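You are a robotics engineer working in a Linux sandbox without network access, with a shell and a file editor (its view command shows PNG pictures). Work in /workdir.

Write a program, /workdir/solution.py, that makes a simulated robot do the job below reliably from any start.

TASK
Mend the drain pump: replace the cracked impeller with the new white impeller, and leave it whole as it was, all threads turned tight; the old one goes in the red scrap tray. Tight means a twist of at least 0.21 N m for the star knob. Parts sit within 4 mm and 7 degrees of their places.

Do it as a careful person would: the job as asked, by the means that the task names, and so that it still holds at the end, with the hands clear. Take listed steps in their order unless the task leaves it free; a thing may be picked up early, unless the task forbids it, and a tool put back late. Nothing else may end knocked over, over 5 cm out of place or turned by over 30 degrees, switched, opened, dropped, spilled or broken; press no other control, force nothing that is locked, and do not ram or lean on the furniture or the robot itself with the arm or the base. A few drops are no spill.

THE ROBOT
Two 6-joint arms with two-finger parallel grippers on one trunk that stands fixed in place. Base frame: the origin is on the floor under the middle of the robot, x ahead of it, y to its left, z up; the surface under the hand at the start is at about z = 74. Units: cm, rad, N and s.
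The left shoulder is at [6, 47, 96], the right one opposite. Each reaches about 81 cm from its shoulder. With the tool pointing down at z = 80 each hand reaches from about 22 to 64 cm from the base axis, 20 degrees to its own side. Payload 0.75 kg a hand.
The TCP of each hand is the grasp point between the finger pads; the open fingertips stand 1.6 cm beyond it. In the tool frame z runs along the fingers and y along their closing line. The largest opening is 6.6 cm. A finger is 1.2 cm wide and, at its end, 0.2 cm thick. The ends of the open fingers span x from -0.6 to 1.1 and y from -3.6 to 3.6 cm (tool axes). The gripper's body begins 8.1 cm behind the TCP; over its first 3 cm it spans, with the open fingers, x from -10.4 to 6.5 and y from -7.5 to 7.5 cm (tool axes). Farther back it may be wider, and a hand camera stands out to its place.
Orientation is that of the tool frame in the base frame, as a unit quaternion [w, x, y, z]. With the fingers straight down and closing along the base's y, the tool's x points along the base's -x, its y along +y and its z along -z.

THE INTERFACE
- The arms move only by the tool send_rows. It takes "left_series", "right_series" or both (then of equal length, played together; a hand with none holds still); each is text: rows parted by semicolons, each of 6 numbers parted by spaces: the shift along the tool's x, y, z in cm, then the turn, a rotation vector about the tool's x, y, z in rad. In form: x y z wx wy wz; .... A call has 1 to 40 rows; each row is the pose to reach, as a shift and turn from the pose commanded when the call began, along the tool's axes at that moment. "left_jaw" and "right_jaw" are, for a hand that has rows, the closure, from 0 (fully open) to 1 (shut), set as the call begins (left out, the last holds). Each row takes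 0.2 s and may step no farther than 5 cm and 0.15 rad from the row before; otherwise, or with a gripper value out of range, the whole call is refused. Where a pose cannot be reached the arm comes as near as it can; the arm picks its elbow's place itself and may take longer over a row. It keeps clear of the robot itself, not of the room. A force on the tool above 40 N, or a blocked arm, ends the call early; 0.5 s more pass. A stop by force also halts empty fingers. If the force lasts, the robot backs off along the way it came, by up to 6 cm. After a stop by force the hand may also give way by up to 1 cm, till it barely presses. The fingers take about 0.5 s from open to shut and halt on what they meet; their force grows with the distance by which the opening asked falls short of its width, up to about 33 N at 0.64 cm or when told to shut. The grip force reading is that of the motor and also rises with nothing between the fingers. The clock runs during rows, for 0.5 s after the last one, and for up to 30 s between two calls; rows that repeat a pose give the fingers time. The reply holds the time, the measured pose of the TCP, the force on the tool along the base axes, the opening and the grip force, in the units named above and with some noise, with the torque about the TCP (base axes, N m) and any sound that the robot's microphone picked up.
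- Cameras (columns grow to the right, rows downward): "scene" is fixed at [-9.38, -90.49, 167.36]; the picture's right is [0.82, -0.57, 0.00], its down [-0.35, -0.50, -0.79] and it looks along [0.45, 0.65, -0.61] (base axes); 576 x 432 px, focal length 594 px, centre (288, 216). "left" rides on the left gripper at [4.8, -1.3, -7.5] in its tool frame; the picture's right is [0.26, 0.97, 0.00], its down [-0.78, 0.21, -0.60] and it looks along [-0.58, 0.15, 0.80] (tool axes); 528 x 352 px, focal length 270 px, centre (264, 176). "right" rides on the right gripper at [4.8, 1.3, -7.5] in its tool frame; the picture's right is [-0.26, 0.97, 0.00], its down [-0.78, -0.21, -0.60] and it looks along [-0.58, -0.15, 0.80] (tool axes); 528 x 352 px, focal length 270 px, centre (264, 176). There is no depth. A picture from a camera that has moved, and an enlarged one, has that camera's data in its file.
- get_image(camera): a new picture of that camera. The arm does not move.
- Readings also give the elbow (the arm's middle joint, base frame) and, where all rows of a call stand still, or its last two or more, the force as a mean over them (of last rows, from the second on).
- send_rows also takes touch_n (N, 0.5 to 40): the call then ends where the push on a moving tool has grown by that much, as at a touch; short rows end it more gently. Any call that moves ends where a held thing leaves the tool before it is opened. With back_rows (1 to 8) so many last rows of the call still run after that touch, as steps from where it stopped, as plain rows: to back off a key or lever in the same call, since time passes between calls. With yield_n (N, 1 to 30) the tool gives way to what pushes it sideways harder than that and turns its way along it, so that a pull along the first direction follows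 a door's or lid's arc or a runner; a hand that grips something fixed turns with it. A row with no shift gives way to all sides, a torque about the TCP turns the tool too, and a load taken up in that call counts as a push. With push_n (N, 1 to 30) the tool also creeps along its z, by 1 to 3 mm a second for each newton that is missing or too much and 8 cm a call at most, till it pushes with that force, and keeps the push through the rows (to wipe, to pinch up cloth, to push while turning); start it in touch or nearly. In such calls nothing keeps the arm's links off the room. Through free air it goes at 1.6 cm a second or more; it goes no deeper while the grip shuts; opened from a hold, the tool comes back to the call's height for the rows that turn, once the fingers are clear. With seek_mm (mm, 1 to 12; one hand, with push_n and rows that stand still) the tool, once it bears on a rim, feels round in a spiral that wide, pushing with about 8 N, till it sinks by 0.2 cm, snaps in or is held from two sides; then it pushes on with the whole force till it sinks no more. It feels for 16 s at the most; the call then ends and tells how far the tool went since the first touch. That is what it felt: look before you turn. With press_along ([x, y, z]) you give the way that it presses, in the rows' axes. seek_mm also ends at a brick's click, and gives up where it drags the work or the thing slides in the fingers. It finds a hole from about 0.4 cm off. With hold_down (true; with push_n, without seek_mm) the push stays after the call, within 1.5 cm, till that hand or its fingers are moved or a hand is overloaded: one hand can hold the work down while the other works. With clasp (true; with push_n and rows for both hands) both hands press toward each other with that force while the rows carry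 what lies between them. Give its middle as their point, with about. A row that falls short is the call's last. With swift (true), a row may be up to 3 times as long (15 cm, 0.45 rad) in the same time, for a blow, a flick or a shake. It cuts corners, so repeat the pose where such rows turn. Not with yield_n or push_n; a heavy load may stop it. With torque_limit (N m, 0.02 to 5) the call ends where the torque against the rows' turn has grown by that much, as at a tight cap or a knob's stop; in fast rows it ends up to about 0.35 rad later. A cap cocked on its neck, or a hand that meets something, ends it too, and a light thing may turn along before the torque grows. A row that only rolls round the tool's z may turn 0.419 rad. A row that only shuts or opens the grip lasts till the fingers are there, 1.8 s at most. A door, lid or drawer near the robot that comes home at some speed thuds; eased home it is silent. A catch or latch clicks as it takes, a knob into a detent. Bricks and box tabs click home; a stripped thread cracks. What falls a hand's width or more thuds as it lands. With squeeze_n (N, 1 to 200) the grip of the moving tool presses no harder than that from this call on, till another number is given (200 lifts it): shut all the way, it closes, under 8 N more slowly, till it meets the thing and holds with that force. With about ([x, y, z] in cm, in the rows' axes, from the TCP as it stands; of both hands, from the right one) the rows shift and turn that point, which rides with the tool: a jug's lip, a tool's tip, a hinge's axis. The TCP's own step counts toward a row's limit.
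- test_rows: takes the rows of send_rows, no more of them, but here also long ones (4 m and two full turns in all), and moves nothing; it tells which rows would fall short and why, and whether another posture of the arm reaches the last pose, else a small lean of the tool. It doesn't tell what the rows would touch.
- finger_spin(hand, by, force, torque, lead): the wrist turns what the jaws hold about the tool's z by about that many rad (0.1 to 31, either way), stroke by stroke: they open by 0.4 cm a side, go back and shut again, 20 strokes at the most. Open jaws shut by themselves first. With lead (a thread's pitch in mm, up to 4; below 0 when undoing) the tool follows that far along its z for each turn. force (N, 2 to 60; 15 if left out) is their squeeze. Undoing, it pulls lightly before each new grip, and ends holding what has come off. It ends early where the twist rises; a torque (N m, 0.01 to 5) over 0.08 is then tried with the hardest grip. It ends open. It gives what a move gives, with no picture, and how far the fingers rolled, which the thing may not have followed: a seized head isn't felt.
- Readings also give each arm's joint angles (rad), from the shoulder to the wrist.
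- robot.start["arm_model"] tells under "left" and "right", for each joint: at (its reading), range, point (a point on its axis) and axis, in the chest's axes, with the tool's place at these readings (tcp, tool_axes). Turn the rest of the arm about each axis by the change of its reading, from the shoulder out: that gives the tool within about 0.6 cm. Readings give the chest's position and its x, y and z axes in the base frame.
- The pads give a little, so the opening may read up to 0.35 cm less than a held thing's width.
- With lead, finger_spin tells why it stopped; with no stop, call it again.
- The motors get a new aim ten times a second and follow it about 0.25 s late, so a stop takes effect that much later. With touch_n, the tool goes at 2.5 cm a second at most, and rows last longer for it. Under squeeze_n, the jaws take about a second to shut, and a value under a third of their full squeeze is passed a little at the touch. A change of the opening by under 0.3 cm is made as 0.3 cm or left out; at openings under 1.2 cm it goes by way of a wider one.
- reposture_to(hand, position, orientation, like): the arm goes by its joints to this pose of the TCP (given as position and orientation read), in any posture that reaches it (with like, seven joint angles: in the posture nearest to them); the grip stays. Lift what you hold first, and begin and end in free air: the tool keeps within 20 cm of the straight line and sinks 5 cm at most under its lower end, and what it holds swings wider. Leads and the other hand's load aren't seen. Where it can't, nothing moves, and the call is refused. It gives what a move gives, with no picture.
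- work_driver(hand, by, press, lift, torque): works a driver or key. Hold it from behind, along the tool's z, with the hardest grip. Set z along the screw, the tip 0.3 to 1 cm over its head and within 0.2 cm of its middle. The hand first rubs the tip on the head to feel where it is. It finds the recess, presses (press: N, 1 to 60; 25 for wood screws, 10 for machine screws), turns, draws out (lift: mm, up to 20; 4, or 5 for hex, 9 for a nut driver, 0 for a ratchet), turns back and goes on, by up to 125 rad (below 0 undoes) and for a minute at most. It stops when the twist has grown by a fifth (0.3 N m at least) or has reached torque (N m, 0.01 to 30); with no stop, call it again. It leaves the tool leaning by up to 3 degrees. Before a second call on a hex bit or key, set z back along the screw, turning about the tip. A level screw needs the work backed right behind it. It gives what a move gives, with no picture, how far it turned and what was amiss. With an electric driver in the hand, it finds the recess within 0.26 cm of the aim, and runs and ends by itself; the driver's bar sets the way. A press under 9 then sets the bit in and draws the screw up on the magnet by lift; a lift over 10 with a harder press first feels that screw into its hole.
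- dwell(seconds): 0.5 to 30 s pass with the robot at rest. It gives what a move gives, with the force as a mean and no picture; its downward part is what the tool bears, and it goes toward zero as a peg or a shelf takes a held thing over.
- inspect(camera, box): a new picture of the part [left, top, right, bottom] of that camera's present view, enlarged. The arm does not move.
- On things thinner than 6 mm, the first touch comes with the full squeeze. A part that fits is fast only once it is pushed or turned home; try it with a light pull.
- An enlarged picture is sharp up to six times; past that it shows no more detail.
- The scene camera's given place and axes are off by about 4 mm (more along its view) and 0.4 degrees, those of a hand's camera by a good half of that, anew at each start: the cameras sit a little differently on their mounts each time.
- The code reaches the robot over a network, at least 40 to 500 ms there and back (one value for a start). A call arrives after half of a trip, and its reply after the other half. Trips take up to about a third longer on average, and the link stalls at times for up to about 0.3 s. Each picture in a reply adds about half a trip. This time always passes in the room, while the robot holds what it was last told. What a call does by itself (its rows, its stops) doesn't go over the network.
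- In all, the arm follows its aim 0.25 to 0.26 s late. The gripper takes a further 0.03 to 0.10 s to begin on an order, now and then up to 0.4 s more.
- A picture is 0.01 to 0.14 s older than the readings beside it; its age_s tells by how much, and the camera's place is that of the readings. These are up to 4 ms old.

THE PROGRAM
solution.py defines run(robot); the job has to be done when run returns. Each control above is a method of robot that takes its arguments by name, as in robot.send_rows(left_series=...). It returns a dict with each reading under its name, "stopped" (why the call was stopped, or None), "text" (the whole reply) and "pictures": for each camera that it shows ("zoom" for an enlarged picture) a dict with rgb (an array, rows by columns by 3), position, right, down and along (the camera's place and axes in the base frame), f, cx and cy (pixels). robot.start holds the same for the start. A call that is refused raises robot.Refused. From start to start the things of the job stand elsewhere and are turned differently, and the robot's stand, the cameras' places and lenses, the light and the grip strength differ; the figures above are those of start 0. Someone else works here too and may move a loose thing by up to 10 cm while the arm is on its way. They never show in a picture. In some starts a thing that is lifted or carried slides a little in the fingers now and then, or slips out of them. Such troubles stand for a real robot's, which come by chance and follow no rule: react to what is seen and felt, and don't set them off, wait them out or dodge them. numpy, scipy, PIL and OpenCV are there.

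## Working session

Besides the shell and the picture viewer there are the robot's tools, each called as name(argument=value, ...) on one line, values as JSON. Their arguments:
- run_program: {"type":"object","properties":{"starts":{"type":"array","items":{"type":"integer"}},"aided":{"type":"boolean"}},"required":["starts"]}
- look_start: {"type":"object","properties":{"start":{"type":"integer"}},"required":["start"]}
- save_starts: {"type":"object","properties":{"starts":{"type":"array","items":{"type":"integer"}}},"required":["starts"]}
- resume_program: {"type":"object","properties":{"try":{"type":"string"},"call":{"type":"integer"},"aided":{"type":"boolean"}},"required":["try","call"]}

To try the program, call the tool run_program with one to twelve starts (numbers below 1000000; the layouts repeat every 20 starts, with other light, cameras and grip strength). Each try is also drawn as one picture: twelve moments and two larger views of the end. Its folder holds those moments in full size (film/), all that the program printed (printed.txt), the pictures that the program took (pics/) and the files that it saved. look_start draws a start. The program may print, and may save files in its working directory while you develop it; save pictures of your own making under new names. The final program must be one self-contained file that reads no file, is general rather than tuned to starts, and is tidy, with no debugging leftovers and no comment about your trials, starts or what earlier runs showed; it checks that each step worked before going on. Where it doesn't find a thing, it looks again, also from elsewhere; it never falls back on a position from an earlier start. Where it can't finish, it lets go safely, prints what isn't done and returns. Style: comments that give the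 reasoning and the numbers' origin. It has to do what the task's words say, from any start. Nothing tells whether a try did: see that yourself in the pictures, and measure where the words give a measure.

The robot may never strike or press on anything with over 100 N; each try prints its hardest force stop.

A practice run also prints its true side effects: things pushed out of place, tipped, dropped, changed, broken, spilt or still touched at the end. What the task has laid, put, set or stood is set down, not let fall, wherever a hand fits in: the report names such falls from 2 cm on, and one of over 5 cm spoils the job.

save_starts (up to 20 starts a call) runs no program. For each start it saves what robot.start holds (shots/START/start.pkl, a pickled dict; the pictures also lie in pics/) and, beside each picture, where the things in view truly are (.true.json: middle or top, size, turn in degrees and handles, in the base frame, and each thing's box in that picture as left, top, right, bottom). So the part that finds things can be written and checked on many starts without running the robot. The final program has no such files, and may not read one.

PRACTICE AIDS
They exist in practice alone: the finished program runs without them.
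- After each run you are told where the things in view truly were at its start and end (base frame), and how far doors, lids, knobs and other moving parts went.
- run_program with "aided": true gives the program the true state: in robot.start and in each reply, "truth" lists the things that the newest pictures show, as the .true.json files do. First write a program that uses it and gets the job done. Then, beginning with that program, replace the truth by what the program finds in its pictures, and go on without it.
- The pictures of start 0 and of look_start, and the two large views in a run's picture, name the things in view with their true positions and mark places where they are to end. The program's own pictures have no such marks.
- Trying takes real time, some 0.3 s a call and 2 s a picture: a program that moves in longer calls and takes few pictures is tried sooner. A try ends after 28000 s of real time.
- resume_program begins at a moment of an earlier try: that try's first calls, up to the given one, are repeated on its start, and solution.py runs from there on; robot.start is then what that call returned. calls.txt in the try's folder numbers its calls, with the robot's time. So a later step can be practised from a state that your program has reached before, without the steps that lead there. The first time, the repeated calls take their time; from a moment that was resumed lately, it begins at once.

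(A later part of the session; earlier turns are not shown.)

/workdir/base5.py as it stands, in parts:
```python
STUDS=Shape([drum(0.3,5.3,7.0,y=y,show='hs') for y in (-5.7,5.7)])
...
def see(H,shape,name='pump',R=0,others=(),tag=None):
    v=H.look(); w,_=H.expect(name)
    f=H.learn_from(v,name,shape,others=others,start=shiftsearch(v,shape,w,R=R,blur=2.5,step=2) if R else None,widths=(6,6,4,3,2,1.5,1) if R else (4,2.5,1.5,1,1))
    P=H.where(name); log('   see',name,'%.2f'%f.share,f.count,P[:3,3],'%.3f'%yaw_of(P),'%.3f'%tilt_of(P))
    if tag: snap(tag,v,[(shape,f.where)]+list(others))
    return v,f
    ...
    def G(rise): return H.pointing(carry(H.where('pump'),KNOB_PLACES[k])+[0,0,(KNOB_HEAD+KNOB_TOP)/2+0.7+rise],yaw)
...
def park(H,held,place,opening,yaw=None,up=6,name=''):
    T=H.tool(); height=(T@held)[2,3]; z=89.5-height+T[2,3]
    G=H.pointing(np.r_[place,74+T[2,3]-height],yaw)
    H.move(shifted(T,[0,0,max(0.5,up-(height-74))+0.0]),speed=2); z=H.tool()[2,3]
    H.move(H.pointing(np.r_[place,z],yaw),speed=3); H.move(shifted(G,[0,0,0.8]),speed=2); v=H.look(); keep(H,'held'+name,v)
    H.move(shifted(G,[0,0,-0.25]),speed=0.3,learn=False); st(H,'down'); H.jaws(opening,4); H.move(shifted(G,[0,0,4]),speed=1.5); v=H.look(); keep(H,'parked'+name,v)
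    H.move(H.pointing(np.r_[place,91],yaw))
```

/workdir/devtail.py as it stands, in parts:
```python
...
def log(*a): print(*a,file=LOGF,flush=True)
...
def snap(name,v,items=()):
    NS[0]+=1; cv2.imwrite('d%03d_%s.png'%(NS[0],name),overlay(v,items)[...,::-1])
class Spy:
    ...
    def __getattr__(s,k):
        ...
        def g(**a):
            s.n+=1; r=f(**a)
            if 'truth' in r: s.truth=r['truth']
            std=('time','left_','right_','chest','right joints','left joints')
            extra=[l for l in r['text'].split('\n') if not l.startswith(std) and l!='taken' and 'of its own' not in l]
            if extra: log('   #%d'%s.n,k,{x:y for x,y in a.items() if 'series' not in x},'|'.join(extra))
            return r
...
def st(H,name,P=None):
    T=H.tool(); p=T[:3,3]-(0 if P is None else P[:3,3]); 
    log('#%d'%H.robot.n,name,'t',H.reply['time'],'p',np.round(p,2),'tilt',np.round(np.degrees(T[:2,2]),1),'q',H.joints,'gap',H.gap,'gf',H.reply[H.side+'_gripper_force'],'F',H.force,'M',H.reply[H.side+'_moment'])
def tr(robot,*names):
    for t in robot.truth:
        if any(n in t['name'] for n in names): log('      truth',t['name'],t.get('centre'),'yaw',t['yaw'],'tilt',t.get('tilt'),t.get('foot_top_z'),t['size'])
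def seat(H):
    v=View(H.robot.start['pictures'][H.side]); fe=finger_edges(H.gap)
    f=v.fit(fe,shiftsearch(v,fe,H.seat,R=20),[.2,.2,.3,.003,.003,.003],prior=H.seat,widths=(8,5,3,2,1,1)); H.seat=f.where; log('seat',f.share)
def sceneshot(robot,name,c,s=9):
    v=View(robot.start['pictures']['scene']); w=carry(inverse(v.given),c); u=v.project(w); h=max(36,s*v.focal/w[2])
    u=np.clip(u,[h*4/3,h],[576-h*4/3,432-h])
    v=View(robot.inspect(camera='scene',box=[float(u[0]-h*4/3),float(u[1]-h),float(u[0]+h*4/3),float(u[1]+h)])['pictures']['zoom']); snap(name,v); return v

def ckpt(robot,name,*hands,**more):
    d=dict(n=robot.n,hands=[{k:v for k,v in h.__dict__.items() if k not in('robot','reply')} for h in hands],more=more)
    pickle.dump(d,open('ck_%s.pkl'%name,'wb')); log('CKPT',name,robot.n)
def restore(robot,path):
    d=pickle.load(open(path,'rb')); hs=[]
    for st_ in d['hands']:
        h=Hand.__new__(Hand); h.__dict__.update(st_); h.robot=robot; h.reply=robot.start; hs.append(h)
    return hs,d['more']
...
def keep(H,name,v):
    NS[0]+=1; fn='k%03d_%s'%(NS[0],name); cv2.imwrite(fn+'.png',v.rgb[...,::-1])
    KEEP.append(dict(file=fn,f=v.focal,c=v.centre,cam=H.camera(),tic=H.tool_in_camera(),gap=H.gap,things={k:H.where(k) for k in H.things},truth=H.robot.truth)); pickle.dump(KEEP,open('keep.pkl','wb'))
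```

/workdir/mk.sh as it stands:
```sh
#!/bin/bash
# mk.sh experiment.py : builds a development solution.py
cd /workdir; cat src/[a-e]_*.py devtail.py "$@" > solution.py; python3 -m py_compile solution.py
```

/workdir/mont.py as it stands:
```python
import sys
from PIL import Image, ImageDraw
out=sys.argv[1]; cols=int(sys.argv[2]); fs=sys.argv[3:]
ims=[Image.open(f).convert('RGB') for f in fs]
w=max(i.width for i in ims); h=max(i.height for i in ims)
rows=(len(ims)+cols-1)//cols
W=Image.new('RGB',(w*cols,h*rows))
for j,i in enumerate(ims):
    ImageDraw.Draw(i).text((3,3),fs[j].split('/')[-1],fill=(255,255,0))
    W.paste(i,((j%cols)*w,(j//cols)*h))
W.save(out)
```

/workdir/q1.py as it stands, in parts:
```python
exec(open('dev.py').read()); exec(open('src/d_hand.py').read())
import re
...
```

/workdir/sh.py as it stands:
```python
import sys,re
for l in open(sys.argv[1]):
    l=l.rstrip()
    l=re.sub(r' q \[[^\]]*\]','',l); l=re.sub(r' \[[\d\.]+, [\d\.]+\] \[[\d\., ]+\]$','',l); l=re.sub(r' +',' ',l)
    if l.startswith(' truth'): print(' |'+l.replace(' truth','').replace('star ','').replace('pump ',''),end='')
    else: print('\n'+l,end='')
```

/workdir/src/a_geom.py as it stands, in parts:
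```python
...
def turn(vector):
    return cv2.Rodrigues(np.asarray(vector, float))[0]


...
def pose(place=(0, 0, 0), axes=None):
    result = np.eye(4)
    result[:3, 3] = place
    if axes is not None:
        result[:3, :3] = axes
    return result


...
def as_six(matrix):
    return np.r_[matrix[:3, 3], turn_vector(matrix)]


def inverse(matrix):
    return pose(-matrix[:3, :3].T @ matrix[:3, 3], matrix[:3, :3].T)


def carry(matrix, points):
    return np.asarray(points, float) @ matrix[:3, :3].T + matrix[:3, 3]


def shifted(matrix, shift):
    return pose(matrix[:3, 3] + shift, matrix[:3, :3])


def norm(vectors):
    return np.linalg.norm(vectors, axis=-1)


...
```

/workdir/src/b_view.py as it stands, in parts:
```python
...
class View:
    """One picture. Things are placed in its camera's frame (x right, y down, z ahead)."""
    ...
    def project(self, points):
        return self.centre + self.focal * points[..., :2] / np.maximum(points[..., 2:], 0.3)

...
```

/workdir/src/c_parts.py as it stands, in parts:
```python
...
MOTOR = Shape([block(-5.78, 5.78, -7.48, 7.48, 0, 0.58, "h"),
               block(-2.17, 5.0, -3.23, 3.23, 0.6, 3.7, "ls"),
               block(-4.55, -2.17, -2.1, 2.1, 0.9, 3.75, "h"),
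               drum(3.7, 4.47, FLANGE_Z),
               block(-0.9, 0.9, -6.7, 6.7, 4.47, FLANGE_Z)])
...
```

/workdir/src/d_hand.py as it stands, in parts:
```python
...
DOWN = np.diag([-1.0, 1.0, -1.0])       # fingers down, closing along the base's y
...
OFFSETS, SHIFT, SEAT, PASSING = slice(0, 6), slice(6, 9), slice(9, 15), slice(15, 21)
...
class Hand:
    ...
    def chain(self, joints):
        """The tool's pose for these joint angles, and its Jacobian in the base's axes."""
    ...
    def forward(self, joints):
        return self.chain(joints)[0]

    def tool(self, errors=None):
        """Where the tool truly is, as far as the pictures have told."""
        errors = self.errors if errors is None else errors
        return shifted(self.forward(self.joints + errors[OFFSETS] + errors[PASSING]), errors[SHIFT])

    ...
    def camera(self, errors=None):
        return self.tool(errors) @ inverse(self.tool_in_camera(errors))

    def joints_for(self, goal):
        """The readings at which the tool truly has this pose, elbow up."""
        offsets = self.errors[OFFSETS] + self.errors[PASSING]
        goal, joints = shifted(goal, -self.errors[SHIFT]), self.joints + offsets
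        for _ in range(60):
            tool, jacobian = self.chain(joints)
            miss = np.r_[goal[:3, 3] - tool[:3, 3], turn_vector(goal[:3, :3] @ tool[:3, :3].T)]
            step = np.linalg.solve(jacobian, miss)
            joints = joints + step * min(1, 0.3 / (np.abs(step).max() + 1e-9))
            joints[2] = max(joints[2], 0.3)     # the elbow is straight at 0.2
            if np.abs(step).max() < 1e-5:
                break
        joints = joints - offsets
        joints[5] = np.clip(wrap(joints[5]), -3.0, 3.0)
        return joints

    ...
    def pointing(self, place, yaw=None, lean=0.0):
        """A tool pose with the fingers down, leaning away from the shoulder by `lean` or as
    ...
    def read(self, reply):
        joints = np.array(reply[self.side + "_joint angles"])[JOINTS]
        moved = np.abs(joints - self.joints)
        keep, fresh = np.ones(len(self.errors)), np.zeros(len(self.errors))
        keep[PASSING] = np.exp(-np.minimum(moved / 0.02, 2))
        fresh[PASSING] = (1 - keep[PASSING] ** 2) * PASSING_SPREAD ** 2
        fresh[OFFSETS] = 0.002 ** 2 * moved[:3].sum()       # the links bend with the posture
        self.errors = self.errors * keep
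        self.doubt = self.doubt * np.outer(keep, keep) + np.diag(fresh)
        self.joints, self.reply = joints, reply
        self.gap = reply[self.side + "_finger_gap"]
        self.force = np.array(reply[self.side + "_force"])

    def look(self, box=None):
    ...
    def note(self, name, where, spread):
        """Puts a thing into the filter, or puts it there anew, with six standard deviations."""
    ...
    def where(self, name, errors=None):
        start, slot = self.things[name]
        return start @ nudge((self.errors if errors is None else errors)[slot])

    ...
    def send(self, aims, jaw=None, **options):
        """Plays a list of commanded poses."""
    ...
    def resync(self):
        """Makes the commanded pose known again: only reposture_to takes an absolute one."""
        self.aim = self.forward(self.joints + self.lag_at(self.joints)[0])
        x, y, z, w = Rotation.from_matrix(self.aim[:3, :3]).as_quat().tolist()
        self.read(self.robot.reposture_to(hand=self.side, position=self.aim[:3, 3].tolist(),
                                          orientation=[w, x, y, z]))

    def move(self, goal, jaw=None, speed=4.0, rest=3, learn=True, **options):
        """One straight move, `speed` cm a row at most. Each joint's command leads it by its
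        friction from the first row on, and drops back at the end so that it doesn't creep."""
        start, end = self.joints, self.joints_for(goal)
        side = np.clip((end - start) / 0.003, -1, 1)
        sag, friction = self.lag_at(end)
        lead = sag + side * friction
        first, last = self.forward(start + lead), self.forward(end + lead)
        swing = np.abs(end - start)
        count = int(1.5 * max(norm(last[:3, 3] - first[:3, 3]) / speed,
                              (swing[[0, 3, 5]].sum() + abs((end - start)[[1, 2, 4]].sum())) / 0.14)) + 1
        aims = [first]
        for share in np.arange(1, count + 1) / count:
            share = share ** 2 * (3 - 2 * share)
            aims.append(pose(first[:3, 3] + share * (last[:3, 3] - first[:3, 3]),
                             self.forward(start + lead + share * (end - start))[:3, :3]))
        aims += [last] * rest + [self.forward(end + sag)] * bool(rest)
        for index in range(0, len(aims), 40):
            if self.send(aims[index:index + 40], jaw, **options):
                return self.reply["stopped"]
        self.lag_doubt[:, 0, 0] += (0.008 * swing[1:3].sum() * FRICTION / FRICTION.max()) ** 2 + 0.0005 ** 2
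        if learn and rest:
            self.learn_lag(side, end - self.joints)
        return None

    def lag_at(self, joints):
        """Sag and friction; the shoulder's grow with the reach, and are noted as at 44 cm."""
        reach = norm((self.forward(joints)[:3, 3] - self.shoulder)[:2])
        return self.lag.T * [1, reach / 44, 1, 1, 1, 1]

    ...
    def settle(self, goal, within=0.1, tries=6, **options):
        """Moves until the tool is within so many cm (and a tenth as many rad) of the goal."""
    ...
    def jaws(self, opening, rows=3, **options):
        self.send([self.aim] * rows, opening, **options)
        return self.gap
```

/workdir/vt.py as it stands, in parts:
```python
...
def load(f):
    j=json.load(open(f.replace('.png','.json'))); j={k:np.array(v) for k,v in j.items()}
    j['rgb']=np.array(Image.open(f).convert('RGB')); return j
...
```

resume_program(try="014_start14", call=163, aided=true)

```text
start 14: the program ran to its end; ended at 502 s after 57 calls; force stops 0; side effects: none; picture: runs/015_start14/film.png
truly, at the start (base frame, cm): pump motor middle [49.0, -9.0, 77.5], turned -90.0 degrees; pump housing middle [47.6, -9.0, 82.6], turned -90.0 degrees; white impeller middle [53.0, -30.5, 75.8], turned -90.0 degrees; star knob middle [49.0, -3.3, 82.5], turned -90.0 degrees; star knob middle [49.0, -14.7, 82.5], turned -90.0 degrees; scrap top [51.4, 20.8, 74.4], turned -78.0 degrees; red scrap tray middle [51.4, 20.8, 75.2], turned -78.0 degrees; spares board middle [53.0, -34.0, 75.1], turned -90.0 degrees
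truly, at the end (base frame, cm): pump motor middle [36.1, -14.9, 77.5], turned -90.0 degrees; lint guard middle [42.3, -28.8, 75.4], turned -90.0 degrees; white impeller middle [53.0, -30.5, 75.8], turned -90.0 degrees; cracked impeller middle [36.1, -14.9, 80.6], turned -90.0 degrees; scrap top [51.4, 20.8, 74.4], turned -78.0 degrees; spares board middle [53.0, -34.0, 75.1], turned -90.0 degrees; red scrap tray middle [51.4, 20.8, 75.2], turned -78.0 degrees
```

```bash
cd /workdir && python3 sh.py runs/015_start14/log.txt | cut -c1-250; cd runs/015_start14; ls k*.png | tr '\n' ' '; python3 ../../mont.py ../../m0.png 3 k001* k004* k006* k008* k012* k014* k016* k01[89]* k02[02]*
```

```text
 see pump 0.88 751 [ 35.953 -15.03 74. ] -0.007 0.000
#169 gripped t 403.9 p [ 35.98 -15.12 85.17] tilt [ 0. -0.] gap 2.69 gf 22.4 F [-0.4 0.8 -0.4] M [0.04, 0.05, 0.03]
#170 lift t 406.3 p [ 35.95 -15.09 86.1 ] tilt [-0. 0.1] gap 2.69 gf 22.5 F [ 0.6 0.6 -2.8] M [0.11, -0.06, -0.03] | motor [36.1, -14.9, 77.5] yaw -90.0 tilt 0 | lint guard [36.1, -14.9, 80.7] yaw -90.0 tilt 0 | housing [34.6, -15.0, 83.5] yaw -90.0 
#172 lift t 408.9 p [ 35.98 -15.12 87.08] tilt [-0.1 -0.1] gap 2.69 gf 23.1 F [ 0.8 0.9 -1.1] M [0.06, 0.0, -0.01] | motor [36.1, -14.9, 77.5] yaw -90.0 tilt 0 | lint guard [36.1, -14.9, 80.7] yaw -90.0 tilt 0 | housing [34.6, -15.0, 84.5] yaw -90.0 
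#174 lift t 412.2 p [ 36.08 -15.01 89.72] tilt [0.1 0.1] gap 2.69 gf 22.7 F [ 2. 2.8 -0.4] M [0.01, 0.01, 0.0] | motor [36.1, -14.9, 77.5] yaw -90.0 tilt 0 | housing [34.7, -15.0, 87.1] yaw -90.0 tilt 0
#180 down t 424.6 p [ 30.27 -41.76 80.02] tilt [0.8 0.4] gap 2.69 gf 22.7 F [-1.7 0.2 8.2] M [-0.13, 0.17, -0.06] | housing [29.1, -41.6, 77.3] yaw -94.0 tilt 0
 see pump 0.67 512 [ 35.95 -15.032 74. ] -0.007 0.000
 see pump 0.59 548 [ 35.94 -15.042 74. ] -0.007 0.000
 see pump 0.63 575 [ 35.943 -15.047 74. ] -0.006 0.000
#198 gripped t 461.6 p [ 36. -15.1 81.89] tilt [0. 0.] gap 5.04 gf 9.8 F [-0.2 -0.5 1.2] M [0.0, 0.08, 0.01]
#199 lift t 464.0 p [ 36.02 -15.12 82.84] tilt [ 0. -0.1] gap 5.04 gf 10.0 F [ 1.2 1. -1.7] M [0.0, 0.03, -0.05] | motor [36.1, -14.9, 77.5] yaw -90.0 tilt 0 | lint guard [36.1, -15.0, 81.8] yaw -90.0 tilt 0 | cracked impeller [36.1, -14.9, 80.6] yaw
#201 lift t 467.7 p [ 35.96 -15.06 85.87] tilt [-0.2 0. ] gap 5.04 gf 10.1 F [-0.7 0.2 -1. ] M [0.0, -0.01, -0.06] | motor [36.1, -14.9, 77.5] yaw -90.0 tilt 0 | lint guard [36.0, -15.0, 84.7] yaw -90.0 tilt 0 | cracked impeller [36.1, -14.9, 80.6] y
#207 down t 478.9 p [ 42.11 -28.94 76.61] tilt [0. 0.3] gap 5.04 gf 10.4 F [-0.5 -0.1 2. ] M [-0.01, -0.07, -0.03] | lint guard [42.3, -28.8, 75.4] yaw -90.0 tilt 0
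 see pump 0.71 513 [ 35.939 -15.053 74. ] -0.006 0.000
 see pump 0.64 562 [ 35.941 -15.049 74. ] -0.007 0.000
 see pump 0.65 574 [ 35.937 -15.058 74. ] -0.006 0.001 | cracked impeller [36.1, -14.9, 80.6] yaw -90.0 tilt 0
CKPT open 220
k001_housing.png k002_hlift.png k003_hlift.png k004_hlift.png k005_heldH.png k006_parkedH.png k007_guard.png k008_guardz.png k009_guard.png k010_guardz.png k011_guard.png k012_guardz.png k013_glift.png k014_glift.png k015_heldG.png k016_parkedG.png k017_imp.png k018_impz.png k019_imp.png k020_impz.png k021_imp.png k022_impz.png 
```

View /workdir/m0.png

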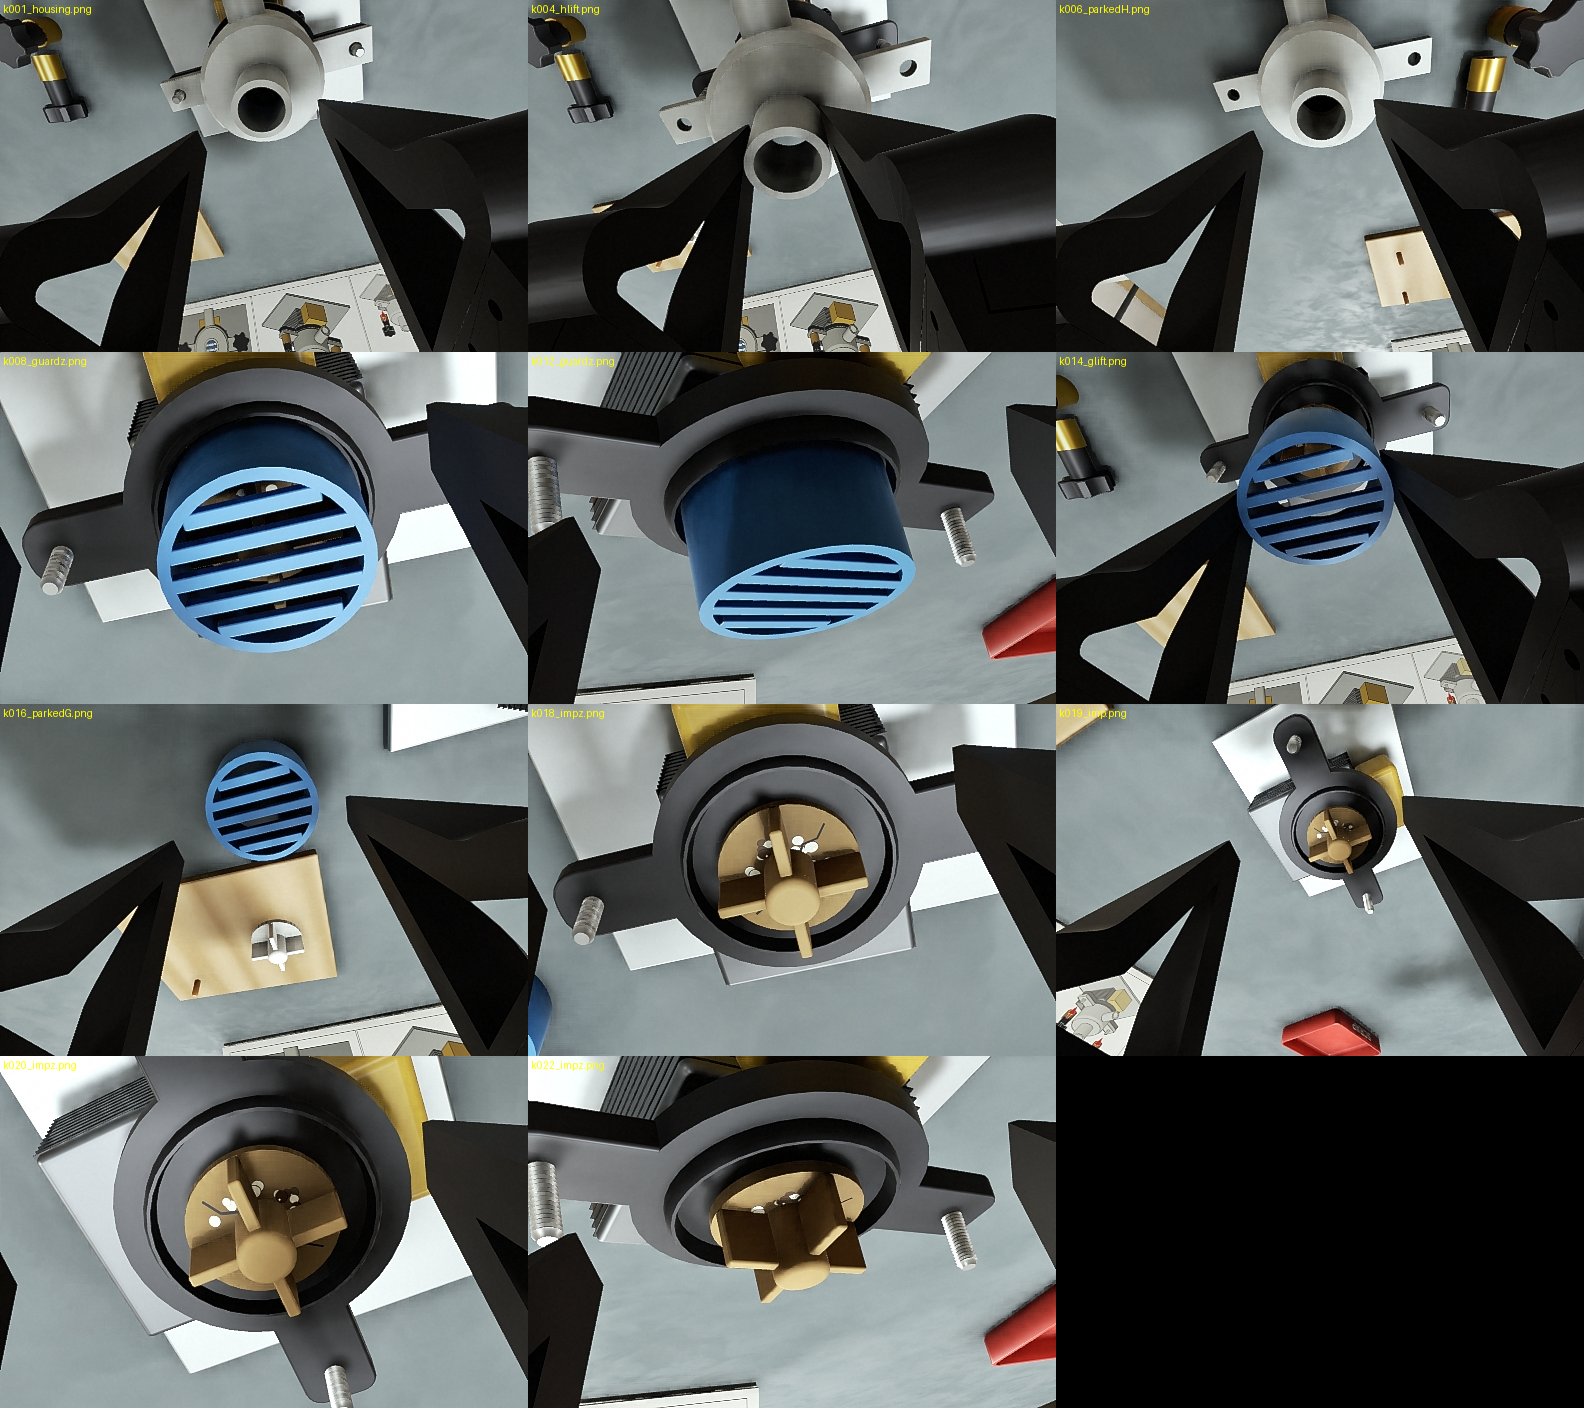

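```bash
cd /workdir && cat > exp7.py <<'E'
def zoomat(H,tag,p,h=70):
    v=H.look(); keep(H,tag,v); u=v.project(carry(inverse(H.camera()),p)); u=np.clip(u,[1.5*h,h],[528-1.5*h,352-h]); keep(H,tag+'z',H.look([u[0]-1.5*h,u[1]-h,u[0]+1.5*h,u[1]+h]))
def run(robot):
    robot=Spy(robot); (H,),_=restore(robot,'/workdir/runs/015_start14/ck_open.pkl'); robot.n=220
    sh=MOTOR+STUDS
    P=H.where('pump'); c=P[:3,3]; G=H.pointing(c+[0.3,0,7.8],0.0)
    H.move(shifted(G,[0,0,5]),jaw=4.6); v,f=see(H,sh); H.settle(shifted(G,[0,0,2]),tries=2); H.settle(G,tries=3)
    H.jaws(0,6,squeeze_n=25); st(H,'gripped'); T=H.tool(); held=inverse(T)@H.where('pump')@pose([0,0,5.6]); zoomat(H,'grip',c+[0,0,6.5])
    for z in (0.4,0.8,1.2,1.6,2.0,2.5,3.5):
        H.move(shifted(T,[0,0,z]),speed=0.3,learn=False); st(H,'lift'); v=H.look(); tr(robot,'cracked','motor')
    keep(H,'ilift',v)
    park(H,held,[34,0],4.8,yaw=0.0,up=10,name='I'); tr(robot,'cracked')
    for d,yaw,lean in (([-4,0,14],0,0),([0,-3,13],1.4,0),([-3,-2,9],0.7,0.6)):
        H.move(H.pointing(c+d,yaw,lean),jaw=6.6); v,f=see(H,sh); zoomat(H,'shaft',c+[0,0,6],50)
    w=np.array([53.0,-30.5,74.8])
    for d,yaw,lean in (([-2,0,9],0,0),([0,-2,7],1.2,0),([-2,-1,5],0.3,0.6)):
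        H.move(H.pointing(w+[0,0,14],yaw)); H.move(H.pointing(w+d,yaw,lean),jaw=6.6); zoomat(H,'white',w+[0,0,1],50)
    H.move(H.pointing(w+[0,0,14],0)); ckpt(robot,'bare',H)
E
./mk.sh base5.py exp7.py
```

```text
(no output)
```

resume_program(try="015_start14", call=220, aided=true)

```text
start 14: the program ran to its end; ended at 600 s after 58 calls; force stops 1, the hardest at 45 N; side effects: none; picture: runs/016_start14/film.png
truly, at the start (base frame, cm): pump motor middle [49.0, -9.0, 77.5], turned -90.0 degrees; pump housing middle [47.6, -9.0, 82.6], turned -90.0 degrees; white impeller middle [53.0, -30.5, 75.8], turned -90.0 degrees; star knob middle [49.0, -3.3, 82.5], turned -90.0 degrees; star knob middle [49.0, -14.7, 82.5], turned -90.0 degrees; scrap top [51.4, 20.8, 74.4], turned -78.0 degrees; red scrap tray middle [51.4, 20.8, 75.2], turned -78.0 degrees; spares board middle [53.0, -34.0, 75.1], turned -90.0 degrees
truly, at the end (base frame, cm): pump motor middle [33.6, 0.2, 77.5], turned -90.0 degrees; lint guard middle [42.5, -28.7, 75.4], turned -90.0 degrees; pump housing middle [29.0, -41.7, 77.3], turned -91.0 degrees; white impeller middle [53.0, -30.5, 75.8], turned -90.0 degrees; cracked impeller middle [33.6, 0.2, 80.6], turned -90.0 degrees; scrap top [51.4, 20.8, 74.4], turned -78.0 degrees; spares board middle [53.0, -34.0, 75.1], turned -90.0 degrees; drain pump leaflet middle [77.9, -19.4, 87.3], turned -83.0 degrees; red scrap tray middle [51.4, 20.8, 75.2], turned -78.0 degrees
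```

```bash
cd /workdir && python3 sh.py runs/016_start14/log.txt | cut -c1-250; cd runs/016_start14; ls k*.png | tr '\n' ' '; python3 ../../mont.py ../../m0.png 3 k00[23]* k*shaftz* k*whitez*
```

```text
 see pump 0.62 526 [ 35.934 -15.061 74. ] -0.006 0.001
#228 gripped t 517.3 p [ 36.3 -15.04 81.74] tilt [0.1 0.2] gap 3.71 gf 22.9 F [0.4 0.6 0.1] M [0.04, 0.01, -0.01]
#231 lift t 519.8 p [ 36.2 -15.14 81.74] tilt [-0.2 -0.1] gap 3.71 gf 22.6 F [ 1. 2.2 -5. ] M [0.06, -0.12, -0.01] | motor [36.0, -15.0, 77.5] yaw -90.0 tilt 0 | cracked impeller [36.0, -15.0, 80.6] yaw -90.0 tilt 0
#233 lift t 522.5 p [ 36.03 -15.22 81.88] tilt [-0.8 -0.3] gap 3.71 gf 22.2 F [ 0. 0.4 -9.2] M [0.17, -0.16, -0.04] | motor [35.7, -15.2, 77.5] yaw -90.0 tilt 0 | cracked impeller [35.8, -15.2, 80.6] yaw -90.0 tilt 0
#235 lift t 525.4 p [ 36.06 -15.29 81.93] tilt [-0.7 -0.6] gap 3.71 gf 22.5 F [ 1.4 1.2 -9.1] M [0.02, -0.01, 0.0] | motor [35.7, -15.3, 77.6] yaw -90.0 tilt 0 | cracked impeller [35.7, -15.3, 80.7] yaw -90.0 tilt 0
#237 lift t 528.7 p [ 35.92 -15.49 82.02] tilt [-1.1 -1.2] gap 3.71 gf 22.2 F [ 1.8 1.4 -10.4] M [0.02, 0.0, 0.02] | motor [35.6, -15.5, 77.7] yaw -89.0 tilt 1 | cracked impeller [35.6, -15.4, 80.8] yaw -89.0 tilt 1
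#239 lift t 532.4 p [ 35.81 -15.5 82.33] tilt [-1.4 -1.1] gap 3.71 gf 22.7 F [ 2.5 2.3 -12.5] M [0.03, -0.02, -0.01] | motor [35.5, -15.4, 78.0] yaw -90.0 tilt 1 | cracked impeller [35.6, -15.4, 81.2] yaw -90.0 tilt 1
#241 lift t 536.3 p [ 35.83 -15.48 82.71] tilt [-1.6 -1.4] gap 3.71 gf 22.2 F [ 1.8 1.1 -12.7] M [0.08, 0.0, -0.05] | motor [35.5, -15.4, 78.4] yaw -90.0 tilt 1 | cracked impeller [35.6, -15.4, 81.5] yaw -90.0 tilt 1
#243 lift t 540.8 p [ 35.88 -15.53 83.75] tilt [-1.3 -1.4] gap 3.71 gf 21.8 F [ 2.2 1.2 -13.6] M [0.01, 0.03, -0.02] | motor [35.6, -15.5, 79.5] yaw -89.0 tilt 1 | cracked impeller [35.6, -15.4, 82.6] yaw -89.0 tilt 1
 #249 send_rows {} stops so far: 1, the hardest at 45 N|stopped in row 18 (right hand): the force on the tool passed its limit at 45 N (the readings are from after the stop); the commanded pose is now the measured one
#249 down t 553.0 p [34.27 0.04 80.88] tilt [0.5 0.6] gap 3.74 gf 23.1 F [-2. -0.9 -1. ] M [0.15, -0.07, -0.03]
 #250 send_rows {'right_jaw': 0.2727272727272727} stops so far: 1, the hardest at 45 N
 #251 send_rows {} stops so far: 1, the hardest at 45 N
 #253 send_rows {} stops so far: 1, the hardest at 45 N | cracked impeller [33.6, 0.2, 80.6] yaw -90.0 tilt 0
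 #254 send_rows {'right_jaw': 0.0} stops so far: 1, the hardest at 45 N
 see pump 0.07 503 [ 35.934 -15.061 74. ] -0.006 0.001
 #258 send_rows {'right_jaw': 0.0} stops so far: 1, the hardest at 45 N
 see pump 0.11 540 [ 35.934 -15.061 74. ] -0.006 0.001
 #262 send_rows {'right_jaw': 0.0} stops so far: 1, the hardest at 45 N
 see pump 0.06 656 [ 35.934 -15.061 74. ] -0.006 0.001
 #266 send_rows {} stops so far: 1, the hardest at 45 N
 #267 send_rows {'right_jaw': 0.0} stops so far: 1, the hardest at 45 N
 #270 send_rows {} stops so far: 1, the hardest at 45 N
 #271 send_rows {'right_jaw': 0.0} stops so far: 1, the hardest at 45 N
 #274 send_rows {} stops so far: 1, the hardest at 45 N
 #275 send_rows {'right_jaw': 0.0} stops so far: 1, the hardest at 45 N
 #278 send_rows {} stops so far: 1, the hardest at 45 N
CKPT bare 278
k001_grip.png k002_gripz.png k003_ilift.png k004_heldI.png k005_parkedI.png k006_shaft.png k007_shaftz.png k008_shaft.png k009_shaftz.png k010_shaft.png k011_shaftz.png k012_white.png k013_whitez.png k014_white.png k015_whitez.png k016_white.png k017_whitez.png 
```

View /workdir/m0.png

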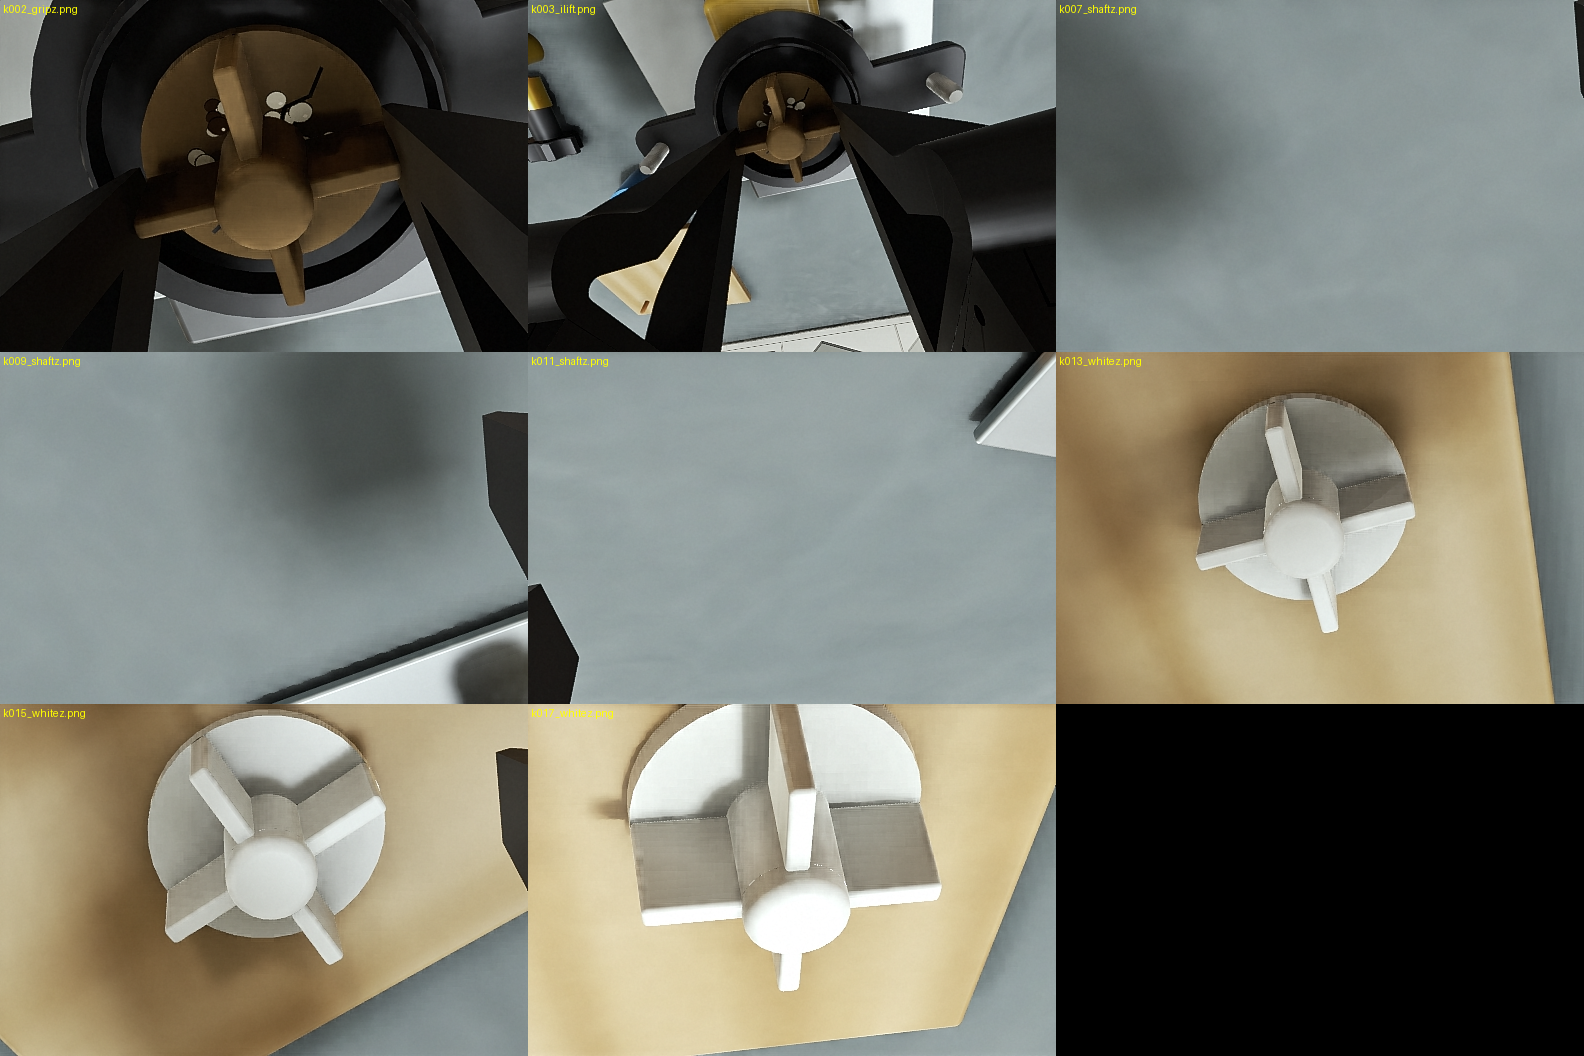

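```bash
cd /workdir && cat > exp8.py <<'E'
def leaning(tip,heading,lean,roll=0):
    R=turn([0,0,heading])@turn([0,-lean,0])@DOWN@turn([0,0,roll])
    return pose(tip,R)@pose([0.36,0,-1.58]*np.array([-1,1,1]))
def run(robot):
    robot=Spy(robot); Hs={s:Hand(robot,s) for s in ('left','right')}
    c=np.array([36,-12,74.]); r=np.radians
    def test(name,**goals):
        a={}
        for s,(tip,h,l,ro) in goals.items():
            H=Hs[s]; G=leaning(tip,r(h),r(l),r(ro)); G0=leaning(tip+[0,8 if s=='left' else -8,12],r(h),r(l),r(ro/2)); G1=G@pose([0,0,-6])
            a[s+'_series']=';'.join(' '.join('%.4f'%x for x in as_six(inverse(H.aim)@g)) for g in (G0,G1,G))
        t=robot._r.test_rows(**a)['text']; log(name,t.split('\n')[0][:230] if 'short' in t else 'ok')
    for s in Hs: Hs[s].send([Hs[s].aim]*2,5.8 if s=='left' else 4.6)
    for hl,ll,hr,lr in ((-64,50,90,45),(-64,55,90,30),(-64,55,90,0),(-90,50,90,45),(-90,55,90,30),(-90,60,90,15),(-90,45,90,35),(-64,50,47,45),(-64,60,0,0),(-64,60,180,0)):
        for d in (0,1.5,4.2):
            test((hl,ll,hr,lr,d),left=(c-d*np.array([np.cos(r(hl)),np.sin(r(hl)),0])+[0,0,5.6],hl,ll,0),right=(c+[0,0,6.6],hr,lr,0))
    snap('s',View(robot.inspect(camera='scene',box=[0,60,300,285])['pictures']['zoom']))
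E
./mk.sh exp8.py
```

```text
(no output)
```

run_program(starts=[19], aided=true)

```text
start 19: the program ran to its end; ended at 4 s after 33 calls; force stops 0; side effects: none; picture: runs/017_start19/film.png
truly, at the start (base frame, cm): pump motor middle [49.0, -14.0, 77.5], turned -90.0 degrees; pump housing middle [47.6, -14.0, 82.6], turned -90.0 degrees; white impeller middle [53.0, -35.5, 75.8], turned -90.0 degrees; star knob middle [49.0, -8.3, 82.5], turned -90.0 degrees; star knob middle [49.0, -19.7, 82.5], turned -90.0 degrees; scrap top [53.0, 11.0, 74.4], turned -90.0 degrees; red scrap tray middle [53.0, 11.0, 75.2], turned -90.0 degrees; spares board middle [53.0, -39.0, 75.1], turned -90.0 degrees
truly, at the end (base frame, cm): pump motor middle [49.0, -14.0, 77.5], turned -90.0 degrees; pump housing middle [47.6, -14.0, 82.6], turned -90.0 degrees; white impeller middle [53.0, -35.5, 75.8], turned -90.0 degrees; star knob middle [49.0, -8.3, 82.5], turned -90.0 degrees; star knob middle [49.0, -19.7, 82.5], turned -90.0 degrees; scrap top [53.0, 11.0, 74.4], turned -90.0 degrees; red scrap tray middle [53.0, 11.0, 75.2], turned -90.0 degrees; spares board middle [53.0, -39.0, 75.1], turned -90.0 degrees
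```

```bash
cd /workdir && cat runs/017_start19/log.txt | sed 's/hand would fall short//; s/no clear posture reaches the last pose from here/NCP/' | cut -c1-200
```

```text
(-64, 50, 90, 45, 0) ok
(-64, 50, 90, 45, 1.5) left : row 2 (row 2: the arm can't take that pose from this posture; short by 0.7 cm and 0.0 rad; another posture of the arm reaches the last pose)
(-64, 50, 90, 45, 4.2) ok
(-64, 55, 90, 30, 0) left : row 1 (row 1: the arm can't take that pose from this posture; short by 0.5 cm and 0.052 rad; another posture of the arm reaches the last pose)
(-64, 55, 90, 30, 1.5) left : row 1, 2 (row 1: the arm can't take that pose from this posture; short by 0.9 cm and 0.105 rad; another posture of the arm reaches the last pose)
(-64, 55, 90, 30, 4.2) left : row 1, 2, 3 (row 1: the arm can't take that pose from this posture; short by 0.9 cm and 0.105 rad; another posture of the arm reaches the last pose)
(-64, 55, 90, 0, 0) left : row 1, 2 (row 1: the arm can't take that pose from this posture; short by 0.5 cm and 0.052 rad; another posture of the arm reaches the last pose)
(-64, 55, 90, 0, 1.5) left : row 1, 2 (row 1: the arm can't take that pose from this posture; short by 0.9 cm and 0.105 rad; another posture of the arm reaches the last pose)
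(-64, 55, 90, 0, 4.2) left : row 1, 2, 3 (row 1: the arm can't take that pose from this posture; short by 0.9 cm and 0.105 rad; another posture of the arm reaches the last pose)
(-90, 50, 90, 45, 0) ok
(-90, 50, 90, 45, 1.5) ok
(-90, 50, 90, 45, 4.2) ok
(-90, 55, 90, 30, 0) ok
(-90, 55, 90, 30, 1.5) ok
(-90, 55, 90, 30, 4.2) ok
(-90, 60, 90, 15, 0) ok
(-90, 60, 90, 15, 1.5) ok
(-90, 60, 90, 15, 4.2) ok
(-90, 45, 90, 35, 0) ok
(-90, 45, 90, 35, 1.5) ok
(-90, 45, 90, 35, 4.2) ok
(-64, 50, 47, 45, 0) right : row 2, 3 (row 2: the arm can't take that pose from this posture; short by 5.7 cm and 0.0 rad; another posture of the arm reaches the last pose)
(-64, 50, 47, 45, 1.5) left : row 3 (row 3: the arm can't take that pose from this posture; short by 0.6 cm and 0.0 rad; another posture of the arm reaches the last pose)
(-64, 50, 47, 45, 4.2) right : row 2, 3 (row 2: the arm can't take that pose from this posture; short by 5.7 cm and 0.0 rad; another posture of the arm reaches the last pose)
(-64, 60, 0, 0, 0) left : row 1, 2, 3 (row 1: the arm can't take that pose from this posture; short by 1.5 cm and 0.175 rad; another posture of the arm reaches the last pose)
(-64, 60, 0, 0, 1.5) left : row 1, 2, 3 (row 1: the arm can't take that pose from this posture; short by 1.5 cm and 0.175 rad; another posture of the arm reaches the last pose)
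(-64, 60, 0, 0, 4.2) left : row 1 (row 1: the arm can't take that pose from this posture; short by 1.5 cm and 0.192 rad; another posture of the arm reaches the last pose)
(-64, 60, 180, 0, 0) left : row 1, 2, 3 (row 1: the arm can't take that pose from this posture; short by 1.4 cm and 0.157 rad; another posture of the arm reaches the last pose)
(-64, 60, 180, 0, 1.5) left : row 1, 2, 3 (row 1: the arm can't take that pose from this posture; short by 1.4 cm and 0.157 rad; another posture of the arm reaches the last pose)
(-64, 60, 180, 0, 4.2) left : row 1, 2 (row 1: the arm can't take that pose from this posture; short by 1.5 cm and 0.192 rad; another posture of the arm reaches the last pose)
```

View /workdir/runs/017_start19/d001_s.png

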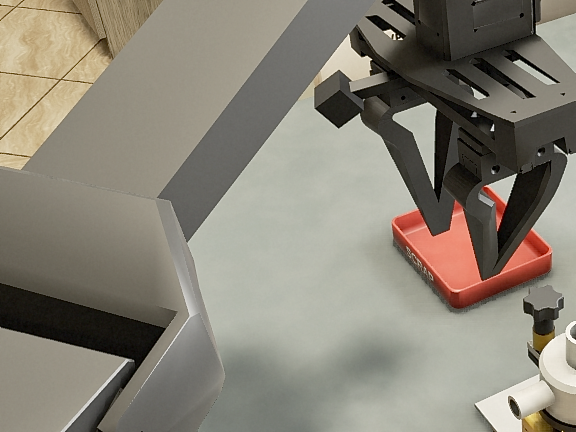

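```bash
cd /workdir && python3 - <<'E'
s=open('src/d_hand.py').read()
s=s.replace("""            joints[2] = max(joints[2], 0.3)     # the elbow is straight at 0.2
""","""            joints[2] = max(joints[2], 0.3)     # the elbow is straight at 0.2
            joints[4] = max(joints[4], 0.1)     # and the wrist at 0
""")
s=s.replace("fresh[OFFSETS] = 0.002 ** 2 * moved[:3].sum() ","fresh[OFFSETS] = 0.002 ** 2 * moved[:5].sum() ")
s=s.replace("""        swing = np.abs(end - start)
        count = int(1.5 * max(norm(last[:3, 3] - first[:3, 3]) / speed,
                              (swing[[0, 3, 5]].sum() + abs((end - start)[[1, 2, 4]].sum())) / 0.14)) + 1
""","""        swing = np.abs(end - start)
        turning = max(norm(self.chain(start + share * (end - start))[1][3:] @ (end - start))
                      for share in (0, 0.5, 1))
        count = int(1.5 * max(norm(last[:3, 3] - first[:3, 3]) / speed, turning / 0.135)) + 1
""")
s=s.replace("""        reach = norm((self.forward(joints)[:3, 3] - self.shoulder)[:2])
""","""        reach = norm((carry(self.forward(joints), [0, 0, -12]) - self.shoulder)[:2])
""")
open('src/d_hand.py','w').write(s)
s=open('devtail.py').read()
s=s.replace("std=('time',","std=('stops so far','time',")
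open('devtail.py','w').write(s)
E
cat >> base5.py <<'E'
def leaning(tip,heading,lean,roll=0):
    R=turn([0,0,heading])@turn([0,-lean,0])@DOWN@turn([0,0,roll])
    return pose(tip,R)@pose([-0.36,0,-1.58])
def zoomat(H,tag,p,h=70):
    v=H.look(); keep(H,tag,v); u=v.project(carry(inverse(H.camera()),p)); u=np.clip(u,[1.5*h,h],[528-1.5*h,352-h]); keep(H,tag+'z',H.look([u[0]-1.5*h,u[1]-h,u[0]+1.5*h,u[1]+h]))
def back(G,d): return G@pose([0,0,-d])
E
cat > exp9.py <<'E'
def run(robot):
    S0=pickle.load(open('/workdir/shots/14/start.pkl','rb'))
    robot=Spy(robot); (H,),_=restore(robot,'/workdir/runs/015_start14/ck_open.pkl'); robot.n=220
    now=robot.start; robot.start=S0; L=Hand(robot,'left'); seat(L); L.read(now); L.resync(); r=np.radians
    sh=MOTOR+STUDS; c=H.where('pump')[:3,3]
    H.move(H.pointing([30,-34,96],0.5))
    L.note('pump',H.where('pump'),[.5,.5,.01,.001,.001,.03])
    for i,(h,l,ro,d) in enumerate(((-60,25,0,14),(-30,35,50,11),(-95,30,-50,11),(-90,45,0,10))):
        L.move(back(leaning(c+[0,0,4],r(h),r(l),r(ro)),d),jaw=6.6); see(L,sh,R=45 if i==0 else 12,tag='L'); st(L,'view')
    log(L.errors[:15])
    L.move(back(leaning(c+[0,0,4],r(-90),r(45)),14),jaw=4.8)
    def GH(up): return leaning(H.where('pump')[:3,3]+[0,-0.9,5.3+0.45+up],r(90),r(55))
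    H.move(back(GH(5),6),jaw=6.2); see(H,sh,R=12,tag='R'); st(H,'view')
    H.move(GH(3)); see(H,sh,tag='R'); H.settle(GH(1.5),tries=3); see(H,sh,tag='R'); H.settle(GH(1.0),tries=3); H.move(GH(0),speed=0.3,learn=False); st(H,'touch',H.where('pump')); see(H,sh,tag='R')
    ckpt(robot,'two',H,L)
    for p in (1,2,3):
        H.move(GH(-p),speed=0.3,learn=False); st(H,'press',H.where('pump'))
    see(H,sh,tag='R'); tr(robot,'motor')
    def GL(): return leaning(L.where('pump')[:3,3]+[0,-0.55,6.45],r(-90),r(45))
    for d in (6,3): 
        L.settle(back(GL(),d),tries=2); see(L,sh,tag='L'); st(L,'appr',L.where('pump'))
    sceneshot(robot,'two',c+[0,0,12],14)
    L.settle(GL(),tries=3); see(L,sh,tag='L'); L.jaws(0,7,squeeze_n=200); st(L,'gripped',L.where('pump')); sceneshot(robot,'two',c+[0,0,12],14); T=L.tool()
    for z in np.arange(0.5,5.1,0.5):
        L.move(shifted(T,[0,0,z]),speed=0.3,learn=False); st(L,'pull',L.where('pump')); H.read(L.reply); log('    R',H.force,H.tool()[:3,3]-c)
        if L.tool()[2,3]-T[2,3]>1.5: break
    v=L.look(); keep(L,'pulled',v); v=H.look(); keep(H,'pulled',v); tr(robot,'cracked','motor'); ckpt(robot,'pulled',H,L)
E
./mk.sh base5.py exp9.py
```

```text
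(no output)
```

resume_program(try="015_start14", call=220, aided=true)

```text
start 14: the program ran to its end; ended at 598 s after 49 calls; force stops 1, the hardest at 41 N; side effects: dp motor is still touched; dp old is still touched; picture: runs/018_start14/film.png
truly, at the start (base frame, cm): pump motor middle [49.0, -9.0, 77.5], turned -90.0 degrees; pump housing middle [47.6, -9.0, 82.6], turned -90.0 degrees; white impeller middle [53.0, -30.5, 75.8], turned -90.0 degrees; star knob middle [49.0, -3.3, 82.5], turned -90.0 degrees; star knob middle [49.0, -14.7, 82.5], turned -90.0 degrees; scrap top [51.4, 20.8, 74.4], turned -78.0 degrees; red scrap tray middle [51.4, 20.8, 75.2], turned -78.0 degrees; spares board middle [53.0, -34.0, 75.1], turned -90.0 degrees
truly, at the end (base frame, cm): pump motor middle [35.8, -14.0, 77.5], turned -91.0 degrees; lint guard middle [42.5, -28.7, 75.4], turned -90.0 degrees; pump housing middle [29.0, -41.7, 77.3], turned -91.0 degrees; white impeller middle [53.0, -30.5, 75.8], turned -90.0 degrees; star knob middle [30.4, -30.7, 76.5], turned -132.0 degrees; star knob middle [34.3, -32.2, 75.3], turned -90.0 degrees; cracked impeller middle [36.1, -14.7, 83.3], turned -90.0 degrees; scrap top [51.4, 20.8, 74.4], turned -78.0 degrees; spares board middle [53.0, -34.0, 75.1], turned -90.0 degrees; red scrap tray middle [51.4, 20.8, 75.2], turned -78.0 degrees; drain pump leaflet middle [77.9, -19.4, 87.3], turned -83.0 degrees
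```

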